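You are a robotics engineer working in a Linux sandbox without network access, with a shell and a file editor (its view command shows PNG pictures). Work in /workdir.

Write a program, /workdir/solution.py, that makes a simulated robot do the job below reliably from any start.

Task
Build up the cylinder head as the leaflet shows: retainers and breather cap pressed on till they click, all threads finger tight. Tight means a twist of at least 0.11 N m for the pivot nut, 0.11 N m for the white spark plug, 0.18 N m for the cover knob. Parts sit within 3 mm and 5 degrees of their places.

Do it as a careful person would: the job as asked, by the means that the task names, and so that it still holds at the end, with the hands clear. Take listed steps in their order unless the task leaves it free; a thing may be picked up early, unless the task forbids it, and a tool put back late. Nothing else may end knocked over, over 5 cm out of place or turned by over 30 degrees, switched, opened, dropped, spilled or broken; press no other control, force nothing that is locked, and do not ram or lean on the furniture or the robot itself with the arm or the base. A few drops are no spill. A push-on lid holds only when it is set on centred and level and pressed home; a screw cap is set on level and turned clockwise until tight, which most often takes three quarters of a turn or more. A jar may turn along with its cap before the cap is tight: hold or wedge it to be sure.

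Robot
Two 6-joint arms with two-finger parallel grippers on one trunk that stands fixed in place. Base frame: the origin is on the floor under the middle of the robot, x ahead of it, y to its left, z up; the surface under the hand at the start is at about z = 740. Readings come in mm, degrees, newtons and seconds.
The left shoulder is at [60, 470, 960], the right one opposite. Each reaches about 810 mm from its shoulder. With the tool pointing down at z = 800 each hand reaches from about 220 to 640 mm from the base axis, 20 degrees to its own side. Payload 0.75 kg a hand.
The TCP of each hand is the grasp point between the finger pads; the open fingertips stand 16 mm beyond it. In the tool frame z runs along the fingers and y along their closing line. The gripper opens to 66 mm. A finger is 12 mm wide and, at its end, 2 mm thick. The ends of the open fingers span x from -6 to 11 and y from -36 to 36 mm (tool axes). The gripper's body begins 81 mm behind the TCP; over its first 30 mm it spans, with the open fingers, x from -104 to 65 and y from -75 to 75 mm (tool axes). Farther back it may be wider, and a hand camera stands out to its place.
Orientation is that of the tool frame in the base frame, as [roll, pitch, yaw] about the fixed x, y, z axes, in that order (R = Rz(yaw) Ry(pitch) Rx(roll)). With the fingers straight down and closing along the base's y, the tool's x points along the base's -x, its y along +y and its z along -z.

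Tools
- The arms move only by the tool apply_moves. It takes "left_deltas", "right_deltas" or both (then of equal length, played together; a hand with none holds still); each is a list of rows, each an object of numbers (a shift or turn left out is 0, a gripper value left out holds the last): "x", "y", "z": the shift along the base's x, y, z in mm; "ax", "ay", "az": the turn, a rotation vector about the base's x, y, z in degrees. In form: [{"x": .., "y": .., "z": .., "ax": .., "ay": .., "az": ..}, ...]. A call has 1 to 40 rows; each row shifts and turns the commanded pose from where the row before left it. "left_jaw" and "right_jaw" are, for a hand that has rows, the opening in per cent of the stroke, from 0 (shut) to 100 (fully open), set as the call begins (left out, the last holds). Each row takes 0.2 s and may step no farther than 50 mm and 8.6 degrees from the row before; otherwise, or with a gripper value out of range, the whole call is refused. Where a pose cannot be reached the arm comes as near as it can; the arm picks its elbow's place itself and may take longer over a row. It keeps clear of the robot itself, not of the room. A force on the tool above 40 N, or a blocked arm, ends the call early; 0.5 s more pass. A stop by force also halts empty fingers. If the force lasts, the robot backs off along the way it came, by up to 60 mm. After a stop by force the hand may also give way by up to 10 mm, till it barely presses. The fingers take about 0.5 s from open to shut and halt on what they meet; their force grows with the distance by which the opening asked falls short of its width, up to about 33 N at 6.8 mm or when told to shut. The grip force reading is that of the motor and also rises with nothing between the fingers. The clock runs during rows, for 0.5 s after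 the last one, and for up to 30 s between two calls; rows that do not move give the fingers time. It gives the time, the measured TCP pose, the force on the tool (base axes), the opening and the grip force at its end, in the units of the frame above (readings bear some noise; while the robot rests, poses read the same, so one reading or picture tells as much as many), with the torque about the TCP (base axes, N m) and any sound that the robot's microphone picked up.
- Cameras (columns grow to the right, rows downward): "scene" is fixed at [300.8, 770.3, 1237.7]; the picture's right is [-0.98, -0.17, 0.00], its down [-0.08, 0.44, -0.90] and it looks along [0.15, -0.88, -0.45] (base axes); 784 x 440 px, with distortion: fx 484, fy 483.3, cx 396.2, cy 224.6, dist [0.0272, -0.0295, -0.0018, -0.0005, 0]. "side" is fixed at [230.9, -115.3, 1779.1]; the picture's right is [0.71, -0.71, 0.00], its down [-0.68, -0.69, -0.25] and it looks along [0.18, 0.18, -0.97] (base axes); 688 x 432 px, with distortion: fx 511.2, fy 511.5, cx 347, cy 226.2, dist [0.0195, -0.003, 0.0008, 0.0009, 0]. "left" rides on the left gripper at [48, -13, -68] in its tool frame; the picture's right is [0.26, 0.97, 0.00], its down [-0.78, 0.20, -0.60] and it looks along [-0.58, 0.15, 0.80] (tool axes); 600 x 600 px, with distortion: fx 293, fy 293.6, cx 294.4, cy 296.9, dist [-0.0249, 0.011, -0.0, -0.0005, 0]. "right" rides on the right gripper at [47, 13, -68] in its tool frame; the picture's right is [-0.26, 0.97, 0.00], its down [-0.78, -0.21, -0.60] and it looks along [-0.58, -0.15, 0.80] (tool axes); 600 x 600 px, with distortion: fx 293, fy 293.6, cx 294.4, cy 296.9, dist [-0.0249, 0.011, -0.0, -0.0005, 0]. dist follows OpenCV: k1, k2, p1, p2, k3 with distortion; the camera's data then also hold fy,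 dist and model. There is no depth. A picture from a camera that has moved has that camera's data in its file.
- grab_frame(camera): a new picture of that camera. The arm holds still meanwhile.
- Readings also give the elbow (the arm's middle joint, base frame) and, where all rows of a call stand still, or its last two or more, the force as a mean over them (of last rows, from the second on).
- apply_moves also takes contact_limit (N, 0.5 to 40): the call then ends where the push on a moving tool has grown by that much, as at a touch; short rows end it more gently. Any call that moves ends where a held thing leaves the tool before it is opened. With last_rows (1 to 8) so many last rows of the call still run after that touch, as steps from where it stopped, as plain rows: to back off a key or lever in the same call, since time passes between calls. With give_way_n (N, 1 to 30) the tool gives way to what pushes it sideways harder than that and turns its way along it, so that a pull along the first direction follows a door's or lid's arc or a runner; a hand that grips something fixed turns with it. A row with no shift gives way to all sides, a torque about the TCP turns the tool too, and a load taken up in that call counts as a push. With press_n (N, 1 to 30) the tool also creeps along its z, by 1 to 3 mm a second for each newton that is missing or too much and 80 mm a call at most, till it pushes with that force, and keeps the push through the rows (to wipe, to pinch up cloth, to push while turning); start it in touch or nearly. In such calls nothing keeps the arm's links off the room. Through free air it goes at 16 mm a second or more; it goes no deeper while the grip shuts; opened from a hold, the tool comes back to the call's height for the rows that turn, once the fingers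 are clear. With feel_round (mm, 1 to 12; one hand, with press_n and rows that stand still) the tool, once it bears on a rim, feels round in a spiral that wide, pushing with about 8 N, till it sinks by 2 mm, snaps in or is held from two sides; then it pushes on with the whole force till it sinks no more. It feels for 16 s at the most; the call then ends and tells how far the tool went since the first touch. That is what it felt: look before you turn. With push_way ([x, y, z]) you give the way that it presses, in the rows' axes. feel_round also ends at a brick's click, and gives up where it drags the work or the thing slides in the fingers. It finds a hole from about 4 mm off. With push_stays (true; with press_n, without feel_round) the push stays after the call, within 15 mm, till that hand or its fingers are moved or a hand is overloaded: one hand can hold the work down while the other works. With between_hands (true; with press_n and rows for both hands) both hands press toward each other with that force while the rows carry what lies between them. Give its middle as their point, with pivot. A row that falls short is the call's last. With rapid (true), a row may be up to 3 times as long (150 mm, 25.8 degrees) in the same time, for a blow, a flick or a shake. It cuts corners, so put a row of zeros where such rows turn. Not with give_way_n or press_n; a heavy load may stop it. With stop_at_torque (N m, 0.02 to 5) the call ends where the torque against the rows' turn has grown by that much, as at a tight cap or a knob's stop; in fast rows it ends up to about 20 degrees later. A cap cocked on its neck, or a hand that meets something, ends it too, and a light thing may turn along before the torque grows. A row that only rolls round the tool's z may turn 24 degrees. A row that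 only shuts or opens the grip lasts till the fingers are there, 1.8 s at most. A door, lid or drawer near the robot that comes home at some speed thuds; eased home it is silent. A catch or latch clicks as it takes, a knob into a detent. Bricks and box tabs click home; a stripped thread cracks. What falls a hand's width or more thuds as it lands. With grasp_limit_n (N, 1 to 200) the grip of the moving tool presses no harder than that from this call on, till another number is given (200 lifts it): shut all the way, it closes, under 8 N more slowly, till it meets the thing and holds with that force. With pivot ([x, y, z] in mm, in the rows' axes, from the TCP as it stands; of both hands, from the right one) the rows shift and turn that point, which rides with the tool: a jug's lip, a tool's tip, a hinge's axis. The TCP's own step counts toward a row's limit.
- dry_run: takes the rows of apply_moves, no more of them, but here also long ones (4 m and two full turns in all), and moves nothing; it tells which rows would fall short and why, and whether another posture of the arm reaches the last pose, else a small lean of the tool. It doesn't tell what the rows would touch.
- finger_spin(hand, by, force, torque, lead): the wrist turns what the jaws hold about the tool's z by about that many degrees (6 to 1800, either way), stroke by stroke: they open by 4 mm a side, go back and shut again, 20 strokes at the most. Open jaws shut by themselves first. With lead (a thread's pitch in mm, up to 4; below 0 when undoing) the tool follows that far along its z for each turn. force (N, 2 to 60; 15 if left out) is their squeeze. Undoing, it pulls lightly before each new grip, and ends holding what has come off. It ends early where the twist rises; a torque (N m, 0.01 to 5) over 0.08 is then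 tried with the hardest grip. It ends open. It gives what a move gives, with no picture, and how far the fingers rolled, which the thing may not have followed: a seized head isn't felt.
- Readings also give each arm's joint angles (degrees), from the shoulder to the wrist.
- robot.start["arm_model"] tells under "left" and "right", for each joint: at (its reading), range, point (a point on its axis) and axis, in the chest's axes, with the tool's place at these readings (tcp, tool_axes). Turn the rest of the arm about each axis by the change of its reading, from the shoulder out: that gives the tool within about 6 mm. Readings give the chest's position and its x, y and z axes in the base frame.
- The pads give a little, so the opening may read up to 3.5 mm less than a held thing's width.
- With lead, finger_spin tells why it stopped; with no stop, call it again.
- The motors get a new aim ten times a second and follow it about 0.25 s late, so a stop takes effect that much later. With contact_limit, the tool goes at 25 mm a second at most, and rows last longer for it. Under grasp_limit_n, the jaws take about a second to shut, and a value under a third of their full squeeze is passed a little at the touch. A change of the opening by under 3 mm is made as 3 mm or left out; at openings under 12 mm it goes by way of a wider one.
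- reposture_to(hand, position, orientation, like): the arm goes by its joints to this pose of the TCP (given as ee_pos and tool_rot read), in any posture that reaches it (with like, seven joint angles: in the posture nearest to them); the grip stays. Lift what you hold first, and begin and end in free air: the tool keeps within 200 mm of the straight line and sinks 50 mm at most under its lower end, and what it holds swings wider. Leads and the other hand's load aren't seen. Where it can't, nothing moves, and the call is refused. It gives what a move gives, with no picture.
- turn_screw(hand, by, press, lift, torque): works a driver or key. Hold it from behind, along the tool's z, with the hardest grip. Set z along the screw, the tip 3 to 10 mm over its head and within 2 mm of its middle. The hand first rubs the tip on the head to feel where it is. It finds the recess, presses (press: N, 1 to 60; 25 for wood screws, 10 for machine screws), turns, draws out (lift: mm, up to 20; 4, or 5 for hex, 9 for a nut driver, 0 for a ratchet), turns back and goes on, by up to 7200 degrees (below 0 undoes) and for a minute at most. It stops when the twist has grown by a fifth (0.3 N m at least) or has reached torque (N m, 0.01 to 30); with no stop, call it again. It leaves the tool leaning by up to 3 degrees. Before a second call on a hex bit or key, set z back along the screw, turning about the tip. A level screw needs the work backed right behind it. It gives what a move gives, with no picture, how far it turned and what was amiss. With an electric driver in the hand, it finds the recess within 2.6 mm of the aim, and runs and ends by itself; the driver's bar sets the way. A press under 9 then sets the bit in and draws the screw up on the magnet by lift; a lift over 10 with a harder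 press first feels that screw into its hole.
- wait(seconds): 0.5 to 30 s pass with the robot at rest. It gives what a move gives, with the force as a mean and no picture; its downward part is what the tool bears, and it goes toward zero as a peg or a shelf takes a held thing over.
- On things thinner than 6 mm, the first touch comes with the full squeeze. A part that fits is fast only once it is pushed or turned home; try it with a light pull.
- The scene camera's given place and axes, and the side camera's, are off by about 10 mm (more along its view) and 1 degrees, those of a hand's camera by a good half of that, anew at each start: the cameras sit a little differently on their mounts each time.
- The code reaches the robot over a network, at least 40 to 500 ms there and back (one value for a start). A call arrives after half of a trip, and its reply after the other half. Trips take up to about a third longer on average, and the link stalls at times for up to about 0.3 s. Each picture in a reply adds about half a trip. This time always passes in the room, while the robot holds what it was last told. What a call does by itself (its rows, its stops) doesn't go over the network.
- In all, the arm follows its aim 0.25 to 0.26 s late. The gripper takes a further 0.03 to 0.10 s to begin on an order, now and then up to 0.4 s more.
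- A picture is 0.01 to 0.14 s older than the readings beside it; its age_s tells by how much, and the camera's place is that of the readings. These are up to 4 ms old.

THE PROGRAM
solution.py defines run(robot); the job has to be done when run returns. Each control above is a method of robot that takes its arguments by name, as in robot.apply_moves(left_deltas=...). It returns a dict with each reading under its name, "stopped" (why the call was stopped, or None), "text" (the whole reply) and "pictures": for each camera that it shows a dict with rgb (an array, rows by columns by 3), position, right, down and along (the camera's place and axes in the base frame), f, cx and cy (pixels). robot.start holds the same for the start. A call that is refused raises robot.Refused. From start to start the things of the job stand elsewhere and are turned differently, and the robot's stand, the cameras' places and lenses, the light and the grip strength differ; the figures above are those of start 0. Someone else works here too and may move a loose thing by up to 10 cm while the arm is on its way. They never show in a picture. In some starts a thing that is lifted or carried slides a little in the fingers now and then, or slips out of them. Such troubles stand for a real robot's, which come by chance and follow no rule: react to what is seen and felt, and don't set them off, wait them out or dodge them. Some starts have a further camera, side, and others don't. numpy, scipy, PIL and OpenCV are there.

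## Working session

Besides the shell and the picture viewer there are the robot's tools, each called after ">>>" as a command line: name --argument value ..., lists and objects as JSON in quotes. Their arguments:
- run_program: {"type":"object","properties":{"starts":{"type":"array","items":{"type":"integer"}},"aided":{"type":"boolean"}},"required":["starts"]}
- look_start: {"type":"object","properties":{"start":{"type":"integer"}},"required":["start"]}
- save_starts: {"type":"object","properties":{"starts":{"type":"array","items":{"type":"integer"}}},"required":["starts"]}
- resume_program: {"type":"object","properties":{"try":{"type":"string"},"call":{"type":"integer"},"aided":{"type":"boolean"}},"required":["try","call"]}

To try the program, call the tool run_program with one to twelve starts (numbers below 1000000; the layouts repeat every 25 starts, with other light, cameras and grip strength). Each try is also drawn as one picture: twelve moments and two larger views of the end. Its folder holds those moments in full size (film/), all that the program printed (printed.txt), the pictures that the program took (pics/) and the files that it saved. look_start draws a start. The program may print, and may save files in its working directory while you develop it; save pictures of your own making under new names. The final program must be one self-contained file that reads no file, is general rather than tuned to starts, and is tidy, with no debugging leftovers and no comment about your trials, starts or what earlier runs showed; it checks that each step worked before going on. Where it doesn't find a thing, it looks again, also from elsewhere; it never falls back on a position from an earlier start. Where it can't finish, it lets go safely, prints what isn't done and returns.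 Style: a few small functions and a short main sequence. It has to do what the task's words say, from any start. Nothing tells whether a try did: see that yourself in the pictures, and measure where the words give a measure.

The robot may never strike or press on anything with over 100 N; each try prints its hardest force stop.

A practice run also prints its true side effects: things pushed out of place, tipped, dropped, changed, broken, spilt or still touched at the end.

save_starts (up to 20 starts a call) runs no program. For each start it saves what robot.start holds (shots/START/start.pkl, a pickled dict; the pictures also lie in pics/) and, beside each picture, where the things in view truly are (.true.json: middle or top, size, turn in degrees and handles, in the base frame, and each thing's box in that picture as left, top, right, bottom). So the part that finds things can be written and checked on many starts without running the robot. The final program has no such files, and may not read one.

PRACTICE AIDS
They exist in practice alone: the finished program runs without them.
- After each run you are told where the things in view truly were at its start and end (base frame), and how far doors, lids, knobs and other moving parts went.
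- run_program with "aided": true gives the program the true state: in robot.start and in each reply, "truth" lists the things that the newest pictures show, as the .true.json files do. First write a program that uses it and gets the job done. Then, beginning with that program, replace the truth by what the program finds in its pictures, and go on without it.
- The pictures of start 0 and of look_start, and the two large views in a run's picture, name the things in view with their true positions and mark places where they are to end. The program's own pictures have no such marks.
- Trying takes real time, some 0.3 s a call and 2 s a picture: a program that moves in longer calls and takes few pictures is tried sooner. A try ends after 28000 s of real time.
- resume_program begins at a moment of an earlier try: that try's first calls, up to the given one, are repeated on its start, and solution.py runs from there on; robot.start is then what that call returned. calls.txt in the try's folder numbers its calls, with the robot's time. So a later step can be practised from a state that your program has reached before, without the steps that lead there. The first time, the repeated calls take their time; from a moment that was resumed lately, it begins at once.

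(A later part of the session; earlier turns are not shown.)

```bash
cd /workdir && cut -c1-500 runs/014_start3/log.txt
```

```text
206 push rod (np.float64(0.8964390800358648), 0, '[ 80. 200.   0.] z[0. 0.] yaw -15', '[ 42. -20.  38.] z[0. 0.] yaw 0')
208  pre 0.95 1.00 fit [ 81.5 201.   -0. ] z[-0.7 -0.2] yaw -14 0.85 | push rod [ 80. 200.   0.] yaw 0.0 tilt 0
210  near 0.97 fit [ 81.4 200.9   0.1] z[-0.6 -0.2] yaw -15 0.78
212   servo 0.96 [ 0.2 -0.3 -0.4]
215  held gap 5.4 0.99 inhand [-0.2 -0.   0.1  0.1 -2.1 -0.1] 0.69 pred [ 77.4 201.7  38.7] z[ 0.6 -0.4] yaw -15 | push rod [ 79. 200.  39.] yaw 5.0 tilt 2
217  hover 0.91 inhand [ 0.2 -0.1 -0.3  0.  -2.4  0.4] 0.86 pred [ 40.5 -22.3 124.8] z[-0.2  0.2] yaw -0 fit [ 43.9 -22.5 125.3] z[-2.6  0.2] yaw -1 | push rod [42. 21. 38.] yaw 65.0 tilt 0
228   servo 0.88 [-1.7 -0.5 -6.1] >[ 1.5 -0.2  1.2] [ 1.2 -0.1  1.4] >[-4.3  2.8 -8.9] [-4.5  3.  -9.2] >[ -6.2   5.1 -10.4] [ -6.2   5.3 -10.3] >[-6.1  6.5 -7.8] [-6.8  7.  -8.1] >[-3.6  3.6 -9.4]
228  over pred [ 45.6 -23.6 111.4] z[-0.8  0.6] yaw -0 | push rod [42. 21. 38.] yaw 65.0 tilt 0
230  down to 91 0 [ 45.5 -24.   96.7] z[-1.6  1.4] yaw -1 pad [ 42.6 -21.6 181.3] F [12.1, -11.9, 4.0] T [-0.02, 0.15, -0.11] gap 5.4   | push rod [ 44. -22.  96.] yaw 19.0 tilt 2
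232  down to 38 2 [ 61.4 -26.   63.6] z[-4.8  4.1] yaw -0 pad [ 53.3 -19.3 148. ] F [7.3, -5.7, 19.2] T [0.02, 0.01, 0.08] gap 5.8   | push rod [ 52. -20.  96.] yaw 21.0 tilt 10
234  open pad [ 54.3 -23.2 146.8] F [3.2, -2.9, 1.3] T [0.1, 0.08, 0.01] gap 11.6  
236  after [ 55.8 -23.9 187.1] push rod [42. 21. 38.] yaw 65.0 tilt 0
236 saved 5
236 rocker arm (np.float64(3.099323982352672), 12, '[-35.6 154.    0.7] z[ 0. -0.] yaw -73', '[ 18.  20. 128.] z[0. 0.] yaw 0')
238  pre 0.85 0.99 fit [-35.4 154.3  -0.5] z[-0.6 -0.9] yaw -73 0.77 | rocker arm [-35.6 154.    0.8] yaw -73.0 tilt 0
240  near 0.84 fit [-35.2 154.3  -0.6] z[ 0.5 -0.3] yaw -72 0.73
246   servo 0.82 [-1.2  0.6 -1.4] >[ 0.8 -0.8  0.9] [ 0.7 -1.2  0.9] >[ 0.5 -0.3 -0.3] [ 0.1 -0.8 -0.2]
249  held gap 15.9 0.83 inhand [-0.1 -0.2  1.2 -0.9 -1.6  0.5] 0.72 pred [-37.  155.7  23.4] z[ 0.4 -0.4] yaw -73 | rocker arm [-36.6 155.   23.8] yaw -73.0 tilt 0
251  hover 0.85 inhand [ 0.8 -0.3 -0.2 -0.8  0.6  0.1] 0.73 pred [ 21.7  19.5 173.1] z[0.1 0.4] yaw 0 fit [ 20.8  19.3 173.2] z[ 0.7 -0.4] yaw 1 | rocker arm [ 20.9  20.  172.8] yaw 1.0 tilt 0
255   servo 0.85 [-0.3 -0.8 -3.6] >[ 0.2 -0.2 -1.8] [ 0.4 -0.  -1.7]
255  over pred [ 17.6  20.  152.7] z[ 0.3 -0.2] yaw -0 | rocker arm [ 17.9  20.  152.8] yaw 0.0 tilt 1
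257  down to 142 0 [ 17.7  19.8 143. ] z[ 0.8 -0.8] yaw 0 pad [ 27.2  20.4 150.9] F [-4.1, 2.6, 0.6] T [0.0, 0.1, -0.07] gap 15.9   | rocker arm [ 17.9  20.  142.8] yaw 0.0 tilt 0
259  down to 134 0 [ 17.7  19.4 135.4] z[ 1.1 -1.1] yaw 0 pad [ 27.1  20.  142.7] F [-3.6, 3.4, 2.0] T [-0.13, 0.01, -0.12] gap 15.9   | rocker arm [ 17.9  20.  135.8] yaw 0.0 tilt 0
261  down to 128 0 [ 17.7  19.3 129.4] z[ 1.3 -1.5] yaw 1 pad [ 27.1  19.9 137.1] F [-3.1, 0.7, 2.1] T [-0.07, 0.03, -0.1] gap 15.9   | rocker arm [ 17.9  20.  129.8] yaw 1.0 tilt 1
263  open pad [ 27.2  19.9 136.8] F [2.0, -1.3, -1.1] T [-0.01, -0.03, 0.08] gap 22.0  
265  after [ 26.   21.5 179.1] rocker arm [ 17.9  20.  128.8] yaw 1.0 tilt 0
265 saved 6
265 pivot nut (np.float64(2.1860127654183237), 0, '[-30.  258.    0.5] z[0. 0.] yaw -9', '[ 18.  20. 138.] z[0. 0.] yaw -45')
267  pre 1.00 1.00 fit [-30.6 258.6   0.5] z[-0.5 -0.1] yaw -8 0.72 | pivot nut [-30.  258.    0.5] yaw 111.0 tilt 0
269  near 1.00 fit [-30.  258.3   0.1] z[-1.5  0.7] yaw 1 0.73
277   servo 0.97 [-0.9  0.3 -1.5] >[ 1.6 -1.2  1.8] [ 1.6 -0.7  1.4] >[ 0.8 -0.7 -0.6] [ 0.6 -0.6 -0.9] >[0.1 0.2 0.5] [0.1 0.3 0.6]
280  held gap 15.1 1.00 inhand [ 0.  -0.5 -0.3  0.1 -4.3 -0.8] 0.69 pred [-27.2 257.4  27.5] z[-0.7  0.1] yaw -9 | pivot nut [-27.  257.   27.5] yaw 111.0 tilt 1
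282  hover 0.85 inhand [ 0.  -0.7  0.1  0.6 -3.2 -0.8] 0.66 pred [ 18.3  20.  174.4] z[-0.3  0.2] yaw -44 fit [ 18.   19.2 174.5] z[-2.2  2.9] yaw -44 | pivot nut [ 18.   20.  174.5] yaw 75.0 tilt 0
293   servo 0.79 [-0.4 -1.6 -3.6] >[-0.3  1.   1.4] [-0.5  0.9  1.2] >[-0.3 -1.   1.2] [-0.5 -1.   1.1] >[ 0.5 -0.4  0. ] [ 0.3 -0.6 -0.3] >[-0.2  1.2 -0.1] [-0.5  1.2 -0.3] >[-0.3 -0.6 -0.6]
293  over pred [ 18.3  20.6 151.6] z[ 0.6 -0.5] yaw -45 | pivot nut [ 18.   19.  150.5] yaw 74.0 tilt 4
293 saved nut
295  down to 146 0 [ 18.1  19.6 148.1] z[ 1.  -0.5] yaw -45 pad [ 16.   22.2 155.9] F [-3.5, 3.9, -0.1] T [0.07, -0.05, -0.1] gap 15.1   | pivot nut [ 18.   20.  147.5] yaw 73.0 tilt 1
297  down to 142 0 [ 17.9  20.  146.5] z[ 1.3 -0.8] yaw -45 pad [ 15.7  22.5 154.3] F [-9.1, 9.5, 2.7] T [-0.15, -0.07, -0.1] gap 15.1   | pivot nut [ 18.   20.  146.5] yaw 72.0 tilt 0
298  spin {'by': 360, 'force': 15, 'torque': 0.15, 'lead': 1.25} pad [ 22.   24.2 199. ] F [-5.3, 7.1, -3.7] T [-0.13, -0.06, -0.06] gap 66.0 the force on the tool changed by as much as was asked; the commanded pose is now the measured one stopped: the force on the tool changed by as much as was asked; the commanded pose is now the measured one | fingers rolled: 8.0 | strokes: 1
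299     pivot nut [ 18.   20.  146.5] yaw 64.0 tilt 0
300  spin {'by': 360, 'force': 15, 'torque': 0.15, 'lead': 1.25} pad [ 21.6  22.6 200.5] F [5.0, -4.4, 0.6] T [0.1, 0.01, 0.0] gap 0.0 the jaws are shut, and hold nothing fingers rolled: 0.0 | strokes: 0 | stopped: the jaws are shut, and hold nothing
301     pivot nut [ 18.   20.  146.5] yaw 64.0 tilt 0
302  spin {'by': 360, 'force': 15, 'torque': 0.15, 'lead': 1.25} pad [ 21.4  22.6 200.3] F [4.4, -3.3, 1.1] T [0.08, 0.01, -0.04] gap 0.0 the jaws are shut, and hold nothing fingers rolled: 0.0 | strokes: 0 | stopped: the jaws are shut, and hold nothing
303     pivot nut [ 18.   20.  146.5] yaw 64.0 tilt 0
305  open pad [ 23.5  22.2 205.4] F [5.7, -6.2, 2.2] T [0.12, -0.01, 0.0] gap 6.0  
307  after [ 24.9  21.7 264.8] pivot nut [ 18.   20.  146.5] yaw 64.0 tilt 0
307 saved 8
```

```bash
cd /workdir; ls -la . src dev tools; wc -l src/*.py dev/*.py
```

```text
.:
total 52
drwxr-xr-x 10 agent agent 4096 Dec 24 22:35 .
drwxr-xr-x 22 root  root  4096 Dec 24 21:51 ..
drwxr-xr-x  3 agent agent 4096 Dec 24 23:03 dev
drwxr-xr-x  2 agent agent 4096 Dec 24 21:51 pics
drwxr-xr-x 22 agent agent 4096 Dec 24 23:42 runs
drwxr-xr-x 27 agent agent 4096 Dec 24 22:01 shots
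-rw-r--r--  1 agent agent 1087 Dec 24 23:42 solution.py
drwxr-xr-x  3 agent agent 4096 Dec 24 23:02 src
drwxr-xr-x  3 agent agent 4096 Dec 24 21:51 start0
drwxr-xr-x  2 agent agent 4096 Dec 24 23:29 tools
drwxr-xr-x  2 agent agent 4096 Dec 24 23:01 v

dev:
total 40
drwxr-xr-x  3 agent agent 4096 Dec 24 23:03 .
drwxr-xr-x 10 agent agent 4096 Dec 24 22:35 ..
drwxr-xr-x  2 agent agent 4096 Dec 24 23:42 __pycache__
-rw-r--r--  1 agent agent 5377 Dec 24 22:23 base.py
-rw-r--r--  1 agent agent 6800 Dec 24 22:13 edge.py
-rw-r--r--  1 agent agent 8006 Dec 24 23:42 phys.py
-rw-r--r--  1 agent agent  578 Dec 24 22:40 rec.py

src:
total 64
drwxr-xr-x  3 agent agent  4096 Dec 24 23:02 .
drwxr-xr-x 10 agent agent  4096 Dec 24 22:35 ..
drwxr-xr-x  2 agent agent  4096 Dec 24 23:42 __pycache__
-rw-r--r--  1 agent agent 10362 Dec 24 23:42 arm.py
-rw-r--r--  1 agent agent  5805 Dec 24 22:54 geom.py
-rw-r--r--  1 agent agent  4483 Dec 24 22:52 kin.py
-rw-r--r--  1 agent agent  3723 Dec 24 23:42 parts.py
-rw-r--r--  1 agent agent  1821 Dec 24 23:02 plan.py
-rw-r--r--  1 agent agent  6979 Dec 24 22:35 sight.py
-rw-r--r--  1 agent agent  6121 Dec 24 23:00 world.py

tools:
total 100
drwxr-xr-x  2 agent agent 4096 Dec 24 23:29 .
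drwxr-xr-x 10 agent agent 4096 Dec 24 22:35 ..
-rw-r--r--  1 agent agent 1492 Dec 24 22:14 armfit.py
-rw-r--r--  1 agent agent  814 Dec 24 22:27 armfit2.py
-rw-r--r--  1 agent agent 1393 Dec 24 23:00 board.py
-rw-r--r--  1 agent agent  900 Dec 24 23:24 dq.py
-rw-r--r--  1 agent agent 1539 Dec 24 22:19 fing0.py
-rw-r--r--  1 agent agent 2952 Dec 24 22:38 fingfit.py
-rw-r--r--  1 agent agent 4231 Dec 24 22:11 headfit.py
-rw-r--r--  1 agent agent  996 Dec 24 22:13 headfit2.py
-rw-r--r--  1 agent agent  609 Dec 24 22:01 lay.py
-rw-r--r--  1 agent agent 1860 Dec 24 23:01 leaf.py
-rw-r--r--  1 agent agent 1639 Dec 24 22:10 matfit.py
-rw-r--r--  1 agent agent  708 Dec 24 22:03 mont.py
-rw-r--r--  1 agent agent 1798 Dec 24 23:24 over.py
-rw-r--r--  1 agent agent  767 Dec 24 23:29 plot.py
-rw-r--r--  1 agent agent 1753 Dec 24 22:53 rect.py
-rw-r--r--  1 agent agent 1768 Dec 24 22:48 replay.py
-rw-r--r--  1 agent agent  974 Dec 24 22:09 sfm.py
-rw-r--r--  1 agent agent  645 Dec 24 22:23 steps.py
-rw-r--r--  1 agent agent 1168 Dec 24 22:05 t1.py
-rw-r--r--  1 agent agent 1903 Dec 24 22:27 track.py
-rw-r--r--  1 agent agent 1586 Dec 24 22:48 trackall.py
-rw-r--r--  1 agent agent 1564 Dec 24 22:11 tri.py
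  204 src/arm.py
  153 src/geom.py
  101 src/kin.py
   67 src/parts.py
   50 src/plan.py
  140 src/sight.py
  103 src/world.py
   92 dev/base.py
  119 dev/edge.py
  113 dev/phys.py
   12 dev/rec.py
 1154 total
```

```bash
cd /workdir; cat src/geom.py src/sight.py
```

```text
import itertools
from functools import cached_property

import cv2
import numpy as np
from numpy.linalg import inv, norm
from scipy.spatial import ConvexHull

# ---------------------------------------------------------------- geometry

X, Y, Z = np.eye(3)


def unit(v):
    return np.asarray(v, float) / (norm(v, axis=-1, keepdims=True) + 1e-12)


def turn(degrees):
    """Rotation matrix of a rotation vector."""
    return cv2.Rodrigues(np.radians(np.asarray(degrees, float)))[0]


def turn_vector(rotation):
    return np.degrees(cv2.Rodrigues(np.ascontiguousarray(rotation[:3, :3]))[0].ravel())


def angle(a, b):
    return np.degrees(np.arccos(np.clip(unit(a) @ unit(b), -1, 1)))


def bearing(v):
    return np.degrees(np.arctan2(v[1], v[0]))


def pose(place=(0, 0, 0), rotation=np.eye(3)):
    frame = np.eye(4)
    frame[:3, :3], frame[:3, 3] = rotation, place
    return frame


def nudge(x):
    return pose(x[:3], turn(x[3:6]))


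def apply(frame, points):
    return np.asarray(points, float) @ frame[:3, :3].T + frame[:3, 3]


def about(point, degrees):
    """The motion that turns round a point."""
    return pose(point, turn(degrees)) @ pose(-np.asarray(point, float))


def ring(radius, z, centre=(0, 0), sides=24):
    t = np.arange(sides) * 2 * np.pi / sides
    return np.c_[centre[0] + radius * np.cos(t), centre[1] + radius * np.sin(t), np.full(sides, z)]


def plate(size, radius, z, centre=(0, 0)):
    """Corners of a rectangle with rounded corners."""
    steps = np.linspace(0, 90, 5 if radius else 1)
    t = np.radians(np.concatenate([steps + 90 * k for k in range(4)]))
    corners = np.repeat([(1, 1), (-1, 1), (-1, -1), (1, -1)], len(steps), 0)
    xy = centre + corners * (np.array(size) / 2 - radius) + radius * np.c_[np.cos(t), np.sin(t)]
    return np.c_[xy, np.full(len(t), z)]


def prism(outline, top):
    return np.vstack([outline, outline * (1, 1, 0) + top * Z])


def post(radius, bottom, top, centre=(0, 0), sides=24):
    return prism(ring(radius, bottom, centre, sides), top)


def faces(corners):
    """Bounding planes of the convex hull."""
    return np.unique(ConvexHull(corners).equations.round(5), axis=0)


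def depth_outside(solids, points):
    """How far each point is, at the least, from the nearest solid; negative inside."""
    return np.min([(points @ s[:, :3].T + s[:, 3]).max(-1) for s in solids], 0)


def behind(solid, eye, points):
    """Which points the solid hides from the eye."""
    rate = (points - eye) @ solid[:, :3].T
    t = -(solid[:, :3] @ eye + solid[:, 3]) / np.where(rate == 0, 1e-9, rate)
    enter, leave = np.where(rate < 0, t, 0).max(1), np.where(rate >= 0, t, 9).min(1)
    return (enter < leave) & (enter < 1.0002)


def moved(solids, frame):
    back = inv(frame)
    return [solid @ back for solid in solids]


def scatter(triangles, area):
    """About one point for each `area` of the triangles, with the number of its triangle."""
    total = np.cumsum(norm(np.cross(*(triangles[:, 1:] - triangles[:, :1]).transpose(1, 0, 2)), axis=1) / 2)
    for n, i in enumerate(np.searchsorted(total, np.arange(area / 2, total[-1], area))):
        a, b = sorted((n * 0.7549 % 1, n * 0.5698 % 1))
        yield i, (a, b - a, 1 - b) @ triangles[i]


class Shape:
    """Convex solids with rims and printed lines on them, sampled along their edges."""

    SMOOTH, SHARP, PRINTED = range(3)

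    def __init__(self, solids, rims=(), prints=(), lines=(), step=2.0):
        self.solids = [faces(corners) for corners in solids]
        self.corners = np.vstack([*solids, *lines])
        self.step, rows, skin = step, [], []
        for owner, corners in enumerate(solids):
            hull = ConvexHull(corners)
            skin += [np.r_[p, hull.equations[i, :3], owner] for i, p in scatter(corners[hull.simplices], 2 * step ** 2)]
            for i, k in itertools.product(range(len(hull.simplices)), range(3)):
                j = hull.neighbors[i, k]
                n1, n2 = hull.equations[[i, j], :3]
                if i < j and n1 @ n2 < 0.9999:
                    ends = corners[np.delete(hull.simplices[i], k)]
                    rows += self._sample(*ends, n1, n2, n1 @ n2 < 0.8, owner)
        for kind, loops in ((self.SHARP, rims), (self.PRINTED, prints)):
            for loop in loops:
                up = unit(np.cross(loop[1] - loop[0], loop[2] - loop[1]))
                for a, b in zip(loop, np.roll(loop, -1, 0)):
                    rows += self._sample(a + 0.1 * up, b + 0.1 * up, up, up, kind, -1)
        for a, b in lines:
            rows += self._sample(a, b, Z, -Z, self.SHARP, -1)
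        self.rows, self.skin = np.array(rows), np.array(skin)

    def _sample(self, a, b, n1, n2, kind, owner):
        count = max(1, round(norm(b - a) / self.step))
        return [np.r_[a + (b - a) * (k + 0.5) / count, unit(b - a), n1, n2, kind, owner] for k in range(count)]

    def _unhidden(self, rows, eye):
        for owner, solid in enumerate(self.solids):
            rows = rows[(rows[:, -1] == owner) | ~behind(solid, eye, rows[:, :3])]
        return rows

    def edges(self, eye):
        """Points, directions and kinds of the edges that show from the eye."""
        rows = self.rows
        f1, f2 = (((eye - rows[:, :3]) * rows[:, k:k + 3]).sum(1) > 0 for k in (6, 9))
        rows = self._unhidden(rows[(f1 != f2) | (f1 & (rows[:, 12] != self.SMOOTH))], eye)
        return rows[:, :3], rows[:, 3:6], rows[:, 12] == self.PRINTED

    def surface(self, eye):
        """Points of the surface that shows from the eye, the area that each shows, and its solid."""
        rows = self._unhidden(self.skin[((eye - self.skin[:, :3]) * self.skin[:, 3:6]).sum(1) > 0], eye)
        return rows[:, :3], 2 * self.step ** 2 * (unit(eye - rows[:, :3]) * rows[:, 3:6]).sum(1), rows[:, 6].astype(int)
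from geom import *

# ---------------------------------------------------------------- pictures

BINS = 8


class Picture:
    """A camera frame. `blind` holds the solids, in the camera's frame, that block its view."""

    def __init__(self, data):
        self.rgb = np.ascontiguousarray(data["rgb"])
        self.focal = np.array([data["f"], data.get("fy", data["f"])])
        self.centre = np.array([data["cx"], data["cy"]])
        self.dist = np.array(data.get("dist", np.zeros(5)), float)
        u, _, v = np.linalg.svd(np.c_[data["right"], data["down"], data["along"]])
        self.pose = pose(data["position"], u @ v)
        self.blind = []

    def pixels(self, points):
        """Pixels of points given in the camera's frame."""
        xy = np.clip(points[..., :2] / np.maximum(points[..., 2:], 1), -1.8, 1.8)
        x, y = xy[..., :1], xy[..., 1:]
        k1, k2, p1, p2, k3 = self.dist
        r = x * x + y * y
        skew = np.concatenate([2 * p1 * x * y + p2 * (r + 2 * x * x), p1 * (r + 2 * y * y) + 2 * p2 * x * y], -1)
        return (xy * (1 + r * (k1 + r * (k2 + r * k3))) + skew) * self.focal + self.centre

    def shows(self, points):
        uv = self.pixels(points)
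        seen = (points[:, 2] > 15) & (uv > 4).all(1) & (uv < np.array(self.rgb.shape[1::-1]) - 5).all(1)
        for solid in self.blind:
            seen[seen] = ~behind(solid, np.zeros(3), points[seen])
        return seen

    def outline(self, shape, frame):
        """The visible edges of a shape that stands at `frame` before the camera."""
        points, ways, printed = shape.edges(inv(frame)[:3, 3])
        seen = self.shows(apply(frame, points))
        points, ways = points[seen], ways[seen]
        uv = self.pixels(apply(frame, points))
        along = unit(self.pixels(apply(frame, points + 0.1 * ways)) - uv)
        return points, uv, along, printed[seen]

    @cached_property
    def tone(self):
        return 16 * np.sqrt(cv2.GaussianBlur(self.rgb.astype(np.float32), (0, 0), 0.8) + 4)

    @cached_property
    def chamfer(self):
        """For each direction, the distance from every pixel to the nearest edge that runs that way."""
        smooth = cv2.GaussianBlur(self.tone, (0, 0), 0.7)
        dx, dy = (cv2.Sobel(smooth, cv2.CV_16S, *d) for d in ((1, 0), (0, 1)))
        size = np.hypot(dx, dy)
        low = max(14.0, 3 * float(np.median(size.max(2))))
        edge = cv2.Canny(dx, dy, low, 1.5 * low, L2gradient=True) > 0
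        slope = np.take_along_axis(np.arctan2(dx, -dy), size.argmax(2)[..., None], 2)[..., 0] * BINS / np.pi
        off = [np.abs((slope - k + BINS / 2) % BINS - BINS / 2) for k in range(BINS)]
        return np.array([cv2.distanceTransform(np.uint8(~edge | (o > 0.9)), cv2.DIST_L2, 3) for o in off])

    def misfit(self, uv, along):
        """Distance from each pixel to an edge of the given direction."""
        way = np.rint(np.arctan2(along[:, 1], along[:, 0]) * BINS / np.pi).astype(int) % BINS
        u, v = (np.clip(np.rint(uv[..., k]).astype(int), 0, self.rgb.shape[1 - k] - 1) for k in (0, 1))
        return self.chamfer[way, v, u]

    def crossings(self, uv, along, printed, window):
        """Offsets and strengths of the four clearest edges on a line across each point."""
        s = np.arange(-window - 3, window + 3.1, 0.5)
        line = uv[:, None] + s[:, None] * (along @ [[0, -1], [1, 0]])[:, None]
        tone = sum(sample(self.tone, line + k * along[:, None]) for k in (-1, 0, 1)) / 3
        step = norm(tone[:, 8:-4] - tone[:, 4:-8], axis=2) / 3.4
        white = cv2.GaussianBlur(tone[..., 0] + tone[..., 2], (7, 1), 1.2)
        left, mid, right = white[:, :-12], white[:, 6:-6], white[:, 12:]
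        ridge = np.where(mid - np.maximum(left, right) > 4, (2 * mid - left - right) / 8, 0)
        r = np.where(printed[:, None], ridge, step)
        peaks = np.where((r[:, 1:-1] > r[:, :-2]) & (r[:, 1:-1] >= r[:, 2:]) & (r[:, 1:-1] > 2), r[:, 1:-1], 0)
        i = np.argsort(-peaks, 1)[:, :4]
        a, b, c = (np.take_along_axis(r, i + k, 1) for k in range(3))
        shift = np.clip((a - c) / (2 * np.minimum(a - 2 * b + c, -1e-6)), -0.5, 0.5)
        return s[i + 7] + shift / 2, np.minimum(np.take_along_axis(peaks, i, 1) / 12, 1)


def sample(image, uv):
    return cv2.remap(image, np.float32(uv), None, cv2.INTER_LINEAR, borderMode=cv2.BORDER_REPLICATE)


def linearise(views, place, x):
    """For each view the visible edge points, and how they move in the picture with x."""
    frames = [place(x + 1e-3 * e) for e in np.eye(len(x))]
    for k, ((picture, shape), frame) in enumerate(zip(views, place(x))):
        points, uv, along, printed = picture.outline(shape, frame)
        if len(points):
            rate = np.stack([picture.pixels(apply(f[k], points)) - uv for f in frames], -1) / 1e-3
            yield picture, uv, along, printed, rate


def search(views, place, x, scales):
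    """Annealed random search for the x that lays the shapes' edges on the pictures' edges."""
    rng, cloud = np.random.default_rng(0), None
    found = list(linearise(views, place, x))
    for scale in scales:
        if cloud is None:
            cloud = rng.normal(size=(6000, len(x)))
        else:
            cloud = cloud[rng.integers(len(cloud), size=(3, 2000))]
            cloud = cloud[0] + (cloud[1] - cloud[2]) * rng.uniform(0, 0.7, (2000, 1)) ** 2
        cost = (cloud ** 2).sum(1) / 400
        for picture, uv, along, _, rate in found:
            few = slice(None, None, 1 + len(uv) // 250)
            guess = uv[few] + np.einsum("pij,nj->npi", rate[few], cloud - x)
            cost += np.minimum(picture.misfit(guess, along[few]) / scale, 1).mean(1) / len(found)
        cloud = cloud[np.argsort(cost)[:120]]
    return cloud[0]


def fit(views, place, x, windows):
    """Fit x, which is standard normal beforehand, so that each (picture, shape) agrees at place(x).

    Returns x, its information matrix and the share of the edges that were found.
    """
    information, share = np.eye(len(x)), 0
    for window in windows:
        sigma, rows = max(0.7, 0.3 * window), []
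        for picture, uv, along, printed, rate in linearise(views, place, x):
            across = np.einsum("pi,pij->pj", along @ [[0, -1], [1, 0]], rate)
            rows.append((across, *picture.crossings(uv, along, printed, window)))
        if not rows:
            break
        rate, offset, strength = (np.vstack(column) for column in zip(*rows))
        step = np.zeros(len(x))
        for _ in range(8):
            error = offset - (rate @ step)[:, None]
            weight = strength * np.exp(-0.5 * (error / sigma) ** 2)
            weight /= weight.sum(1, keepdims=True) + 0.1
            gain = rate.T / (2 * sigma) ** 2
            information = gain * weight.sum(1) @ rate + np.eye(len(x))
            step += np.linalg.solve(information, gain @ (weight * error).sum(1) - x - step)
        x, share = x + step, (weight.sum(1) > 0.4).mean()
    return x, information, share
```

```bash
cd /workdir; cat src/world.py src/kin.py
```

```text
from sight import *

# ---------------------------------------------------------------- the work
# Work frame: the origin is on the board under the middle of the head, x points to the leaflet.

BOARD_SIZE, BOARD_MIDDLE, BOARD_THICK = (309, 721), (-30.1, 0), 10
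TABLE_HEIGHT = 740
SIDES = (20, -20)


BLOCKS = [(BOARD_SIZE, BOARD_MIDDLE, 0, 0), ((32.6, 82.6), (80.3, 175.5), 4, 29.5),
          ((39.7, 90.9), (82.5, -176.3), 4, 21), ((34.4, 34.4), (18.2, -165.6), 4, 11.3),
          ((159.5, 163.5), (0, 0), 5, 11), ((8, 120), (-52.5, -165), 0, 8), ((8, 120), (-97.5, -165), 0, 8)]
ENGINE = prism(plate((141.6, 100.4), 18.5, 11), 90)
LEAFLET = prism(plate((1, 420), 0, -10, (192, 0)), 300) + np.outer(np.repeat((0, 150), 4), X)
TABLE = prism(plate((3000, 3000), 0, -500), -BOARD_THICK)


def fixtures():
    """The board with its print, the holders and the bare head."""
    solids = [prism(plate(size, radius, 0 if top else -BOARD_THICK, middle), top) for size, middle, radius, top in BLOCKS]
    solids += [ENGINE, prism(plate((98, 94), 18.5, 90, (18, 0)), 98), post(7.4, 98, 118, (18, 0))]
    for y in SIDES:
        solids += [post(5.5, 98, 128, (18, y)), post(3.8, 128, 147, (18, y)), post(2.6, 104, 127, (-4, y))]
    rims = [ring(11.6, 98, (-54.2, 0)), ring(7.9, 98, (-54.2, 0)), plate((77.2, 71.5), 7.4, 104, (18, 0)),
            ring(7.2, 21, (82.5, -150.6)), ring(3.1, 21, (82.5, -205.8)), ring(4.7, 11.3, (18.2, -165.6))]
    prints = [ring(13.9, 0, (x, y)) for x in (-125, -65) for y in (150, 200)]
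    prints += [ring(11.8, 0, (x, 270.1)) for x in (-124.7, -65)]
    prints += [plate((66.8, 25.3), 5, 0, (3.5, y)) for y in (150, 200)]
    prints += [plate((167.2, 172.2), 5, 0), plate((107.2, 104.2), 5, 0, (-15.2, -285.7))]
    return Shape(solids, rims, prints, step=4)


def floor_height(xy):
    """The height of what a thing would rest on there."""
    height = np.full(xy.shape[:-1], -float(BOARD_THICK))
    for size, middle, _, top in BLOCKS:
        height[(np.abs(xy[..., 0] - middle[0]) < size[0] / 2) & (np.abs(xy[..., 1] - middle[1]) < size[1] / 2)] = top
    return height


BLUE, YELLOW, RED, BLACK, WHITE, STEEL = range(6)
BOARD_COLOUR = np.float32([0.5, 0.72, 0.637])


def backdrop(picture, solids):
    """Masks of the pixels that should show bare board and bare table."""
    height, width = picture.rgb.shape[:2]
    grid = np.float32(np.mgrid[1.5:width:4, 1.5:height:4].T)
    matrix = np.vstack([np.c_[np.diag(picture.focal), picture.centre], Z])
    rays = np.c_[cv2.undistortPoints(grid.reshape(-1, 1, 2), matrix, picture.dist)[:, 0], np.ones(grid.size // 2)]
    rays, eye = rays @ picture.pose[:3, :3].T, picture.pose[:3, 3]
    top, low = (eye + rays * ((eye[2] - z) / np.maximum(-rays[:, 2:], 1e-3)) for z in (0.5, -BOARD_THICK))
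    free = (rays[:, 2] < -0.2) & (low[:, 0] > -230) & (np.abs(low[:, :2]) < (290, 520)).all(1)
    for solid in solids + moved(picture.blind, picture.pose):
        free[free] = ~behind(solid, eye, top[free])
    board = floor_height(top) >= 0
    masks = free & board, free & ~board & (floor_height(low) < 0)
    return [cv2.resize(np.float32(m).reshape(grid.shape[:2]), (width, height)) > 0.99 for m in masks]


def tints(picture, solids):
    """How much each pixel looks like each of the parts' colours, from -1 to 1, and where the ground is bare."""
    board, table = backdrop(picture, solids)
    rgb = cv2.GaussianBlur(np.float32(picture.rgb), (0, 0), 1) + 4
    green = rgb[..., 1] > 1.2 * rgb[..., 0]
    green &= board if (green & board).sum() > 500 else green
    colour = np.log(rgb * BOARD_COLOUR / (np.median(rgb[green], 0) if green.any() else 150 * BOARD_COLOUR))
    red, blue = colour[..., 0] - colour[..., 1], colour[..., 2] - colour[..., 1]
    odd = colour - board[..., None] * np.log(BOARD_COLOUR)
    off_hue = np.hypot(odd[..., 0] - odd[..., 1], odd[..., 2] - odd[..., 1])
    bare, light = board | table, 0
    for blur, spread in ((25, 1.0), (12, 0.3), (8, 0.15)):
        weight = np.float32(bare * np.exp(-(off_hue / 0.12) ** 2 - ((odd[..., 1] - light) / spread) ** 2))
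        total, count = (cv2.blur(cv2.blur(a, (3 * blur, 3 * blur)), (3 * blur, 3 * blur)) for a in (weight * odd[..., 1], weight))
        light = (total + 0.01 * light) / (count + 0.01)
    shade = colour[..., 1] - light
    maps = [cv2.dilate((blue - 0.15) / 0.1, np.ones((3, 3))), np.minimum((-blue - 0.3) / 0.12, (0.5 - red) / 0.1),
            (red - 0.5) / 0.2, bare * np.minimum((-shade - 0.65) / 0.25, (red + 0.25) / 0.08),
            bare * np.minimum((shade - np.where(board, -0.2, 0.03)) / 0.1, (0.22 - np.hypot(red, blue)) / 0.08),
            bare * np.maximum(np.maximum(off_hue / 0.12, np.abs(odd[..., 1] - light) / 0.17) - 1, -0.6)]
    return np.clip(maps, -1, 1), bare


def find_board(pictures):
    """The rough pose of the work frame in the base frame, from the board's green."""
    grid = np.dstack([*np.mgrid[0:1000:8, -1000:1000:8], np.full((125, 250), TABLE_HEIGHT + BOARD_THICK)])
    green, seen = np.zeros((2, *grid.shape[:2]), np.float32)
    for picture in pictures:
        points = apply(inv(picture.pose), grid)
        r, g, b = sample(cv2.blur(np.float32(picture.rgb), (3, 3)), picture.pixels(points)).transpose(2, 0, 1) + 4
        shown = picture.shows(points.reshape(-1, 3)).reshape(seen.shape)
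        green += shown * (g > 1.27 * r) * (g > b) * (b > 0.7 * g)
        seen += shown * (g > 0.4 * np.percentile(picture.rgb, 90))
    vote, fits = green / np.maximum(np.maximum(seen, green), 1), []
    for yaw in np.arange(-30, 30.1, 1.5):
        cells = np.dstack(np.mgrid[-440:441:8, -440:441:8]) @ turn(yaw * Z)[:2, :2]
        inside = (np.abs(cells - BOARD_MIDDLE) < np.divide(BOARD_SIZE, 2)).all(2) & (np.abs(cells) > 80).any(2)
        score = cv2.filter2D(vote, -1, np.float32(inside), borderType=cv2.BORDER_CONSTANT)
        score = cv2.GaussianBlur(score, (0, 0), 2)
        fits.append((score.max(), yaw, grid.reshape(-1, 3)[score.argmax()]))
    score, yaw, place = max(fits, key=lambda found: found[0] * (1 - (found[1] / 100) ** 2))
    return pose(place, turn(yaw * Z)) if score > 300 else None
from world import *

# ---------------------------------------------------------------- the arms' build

UPPER, FORE, HAND, BEND = 305.86, 300.0, 199.7, 11.236
LIMITS = np.array([(-170, 170), (-100, 66), (16, 170), (-165, 165), (-100, 121), (-170, 170)])
DOWN = np.diag([-1.0, 1, -1])
STROKE = 66.0
FINGER_TIP = np.array([(-1.32, -0.1, 14.7), (8.43, 0.04, 15), (8.28, 1.9, 15), (-1.3, 1.9, 14.7)])
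FINGER_ROOT = np.array([(-13.83, 3.4, -20), (15.03, 3.85, -20), (15.3, 17.28, -20), (-13.8, 17.3, -20)])


def forward(q):
    """The tool's pose, from the shoulder, at these joint angles."""
    waist = turn(q[0] * Z)
    fore = waist @ turn((q[1] + q[2]) * Y)
    tool = fore @ turn(q[3] * Z) @ turn(q[4] * Y) @ turn(q[5] * Z)
    return pose(UPPER * waist @ turn((q[1] + BEND) * Y) @ Z + FORE * fore @ Z + HAND * tool @ Z, tool)


def inverse(tool, near):
    """Joint angles for a pose from the shoulder, the wrist most like `near`; None beyond reach."""
    wrist = tool[:3, 3] - HAND * tool[:3, 2]
    cosine = (wrist @ wrist - UPPER ** 2 - FORE ** 2) / (2 * UPPER * FORE)
    if abs(cosine) > 1:
        return None
    elbow = np.arccos(cosine)
    lean = np.degrees(np.arctan2(FORE * np.sin(elbow), UPPER + FORE * cosine))
    q = [bearing(wrist), angle(wrist, Z) - lean - BEND, np.degrees(elbow) + BEND]
    m = (turn(q[0] * Z) @ turn((q[1] + q[2]) * Y)).T @ tool[:3, :3]
    ways = [np.r_[q, bearing(s * m[:2, 2]), s * angle(m[:, 2], Z), bearing((-s * m[2, 0], s * m[2, 1]))]
            for s in (1, -1)]
    return min(ways, key=lambda way: np.abs(way - near)[3:5].sum())


def fingers(gap, length=1.0, margin=0.0):
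    """Corners of both fingers; `length` 1 reaches 35 mm back from the tips."""
    corners = np.vstack([FINGER_TIP, FINGER_TIP + length * (FINGER_ROOT - FINGER_TIP)])
    corners = corners + margin * np.array([(-1, -1, 1), (1, -1, 1), (1, 1, 1), (-1, 1, 1)] * 2)
    return [(corners + gap / 2 * Y) * (1, s, 1) for s in (1, -1)]


def finger_outline(gap):
    pairs = ((0, 4), (0, 1), (2, 6))
    return Shape([], lines=[finger[[a, b]] for finger in fingers(gap, 0.9) for a, b in pairs], step=1.0)


class Calibration:
    """Kalman filter of what one arm's readings leave out.

    State: the work's place and turn (4), the camera's seat (6), steady (6) and passing (6) joint errors.
    """

    PRIOR = np.r_[25, 25, 3, 3, 6, 6, 6, 1, 1, 1, 1.5, 1, 1, 3, 2.5, 4, np.zeros(6)]
    PLAY = np.array([0.1, 0.12, 0.12, 0.25, 0.25, 0.3])

    def __init__(self, work, mount):
        self.work, self.mount, self.q = work, mount, None
        self.state, self.spread = np.zeros(22), np.diag(self.PRIOR ** 2)

    def base(self, state=None):
        """The shoulder's pose in the work frame."""
        s = self.state if state is None else state
        return inv(self.work @ pose(s[:3], turn(s[3] * Z)))

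    def offset(self, state=None):
        s = self.state if state is None else state
        return s[10:16] + s[16:]

    def tool(self, q, state=None):
        return self.base(state) @ forward(q + self.offset(state))

    def seat(self, state=None):
        return self.mount @ nudge((self.state if state is None else state)[4:10])

    def travel(self, q):
        """The passing errors fade as the joints move."""
        way = 1e3 if self.q is None else np.abs(q - self.q) + 0.1 * np.abs(q - self.q).max()
        keep = np.r_[np.ones(16), np.exp(-(way + 0.3) / 12) * np.ones(6)]
        self.q, self.state = q, self.state * keep
        self.spread = keep[:, None] * self.spread * keep + np.diag((1 - keep ** 2) * np.r_[np.zeros(16), self.PLAY] ** 2)

    def learn(self, picture, shape, frame_of, least=0.55):
        """Correct the state from a shape that stands at frame_of(state) before the camera."""
        root = np.linalg.cholesky(self.spread + 1e-9 * np.eye(22))
        views, x = [(picture, shape)], np.zeros(22)

        def place(x):
            return [frame_of(self.state + root @ x)]

        found = list(linearise(views, place, x))
        if not found or len(found[0][1]) < 40:
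            return 0
        doubt = np.median(norm(found[0][4], axis=(1, 2)))
        if doubt > 4:
            x = search(views, place, x, np.geomspace(doubt, 3, int(doubt ** 0.4) + 7))
        x, information, share = fit(views, place, x, (7, 4, 2, 2))
        self.debug = doubt, x @ x, len(found[0][1])
        if share > least:
            self.state, self.spread = self.state + root @ x, root @ inv(information) @ root.T
        return share
```

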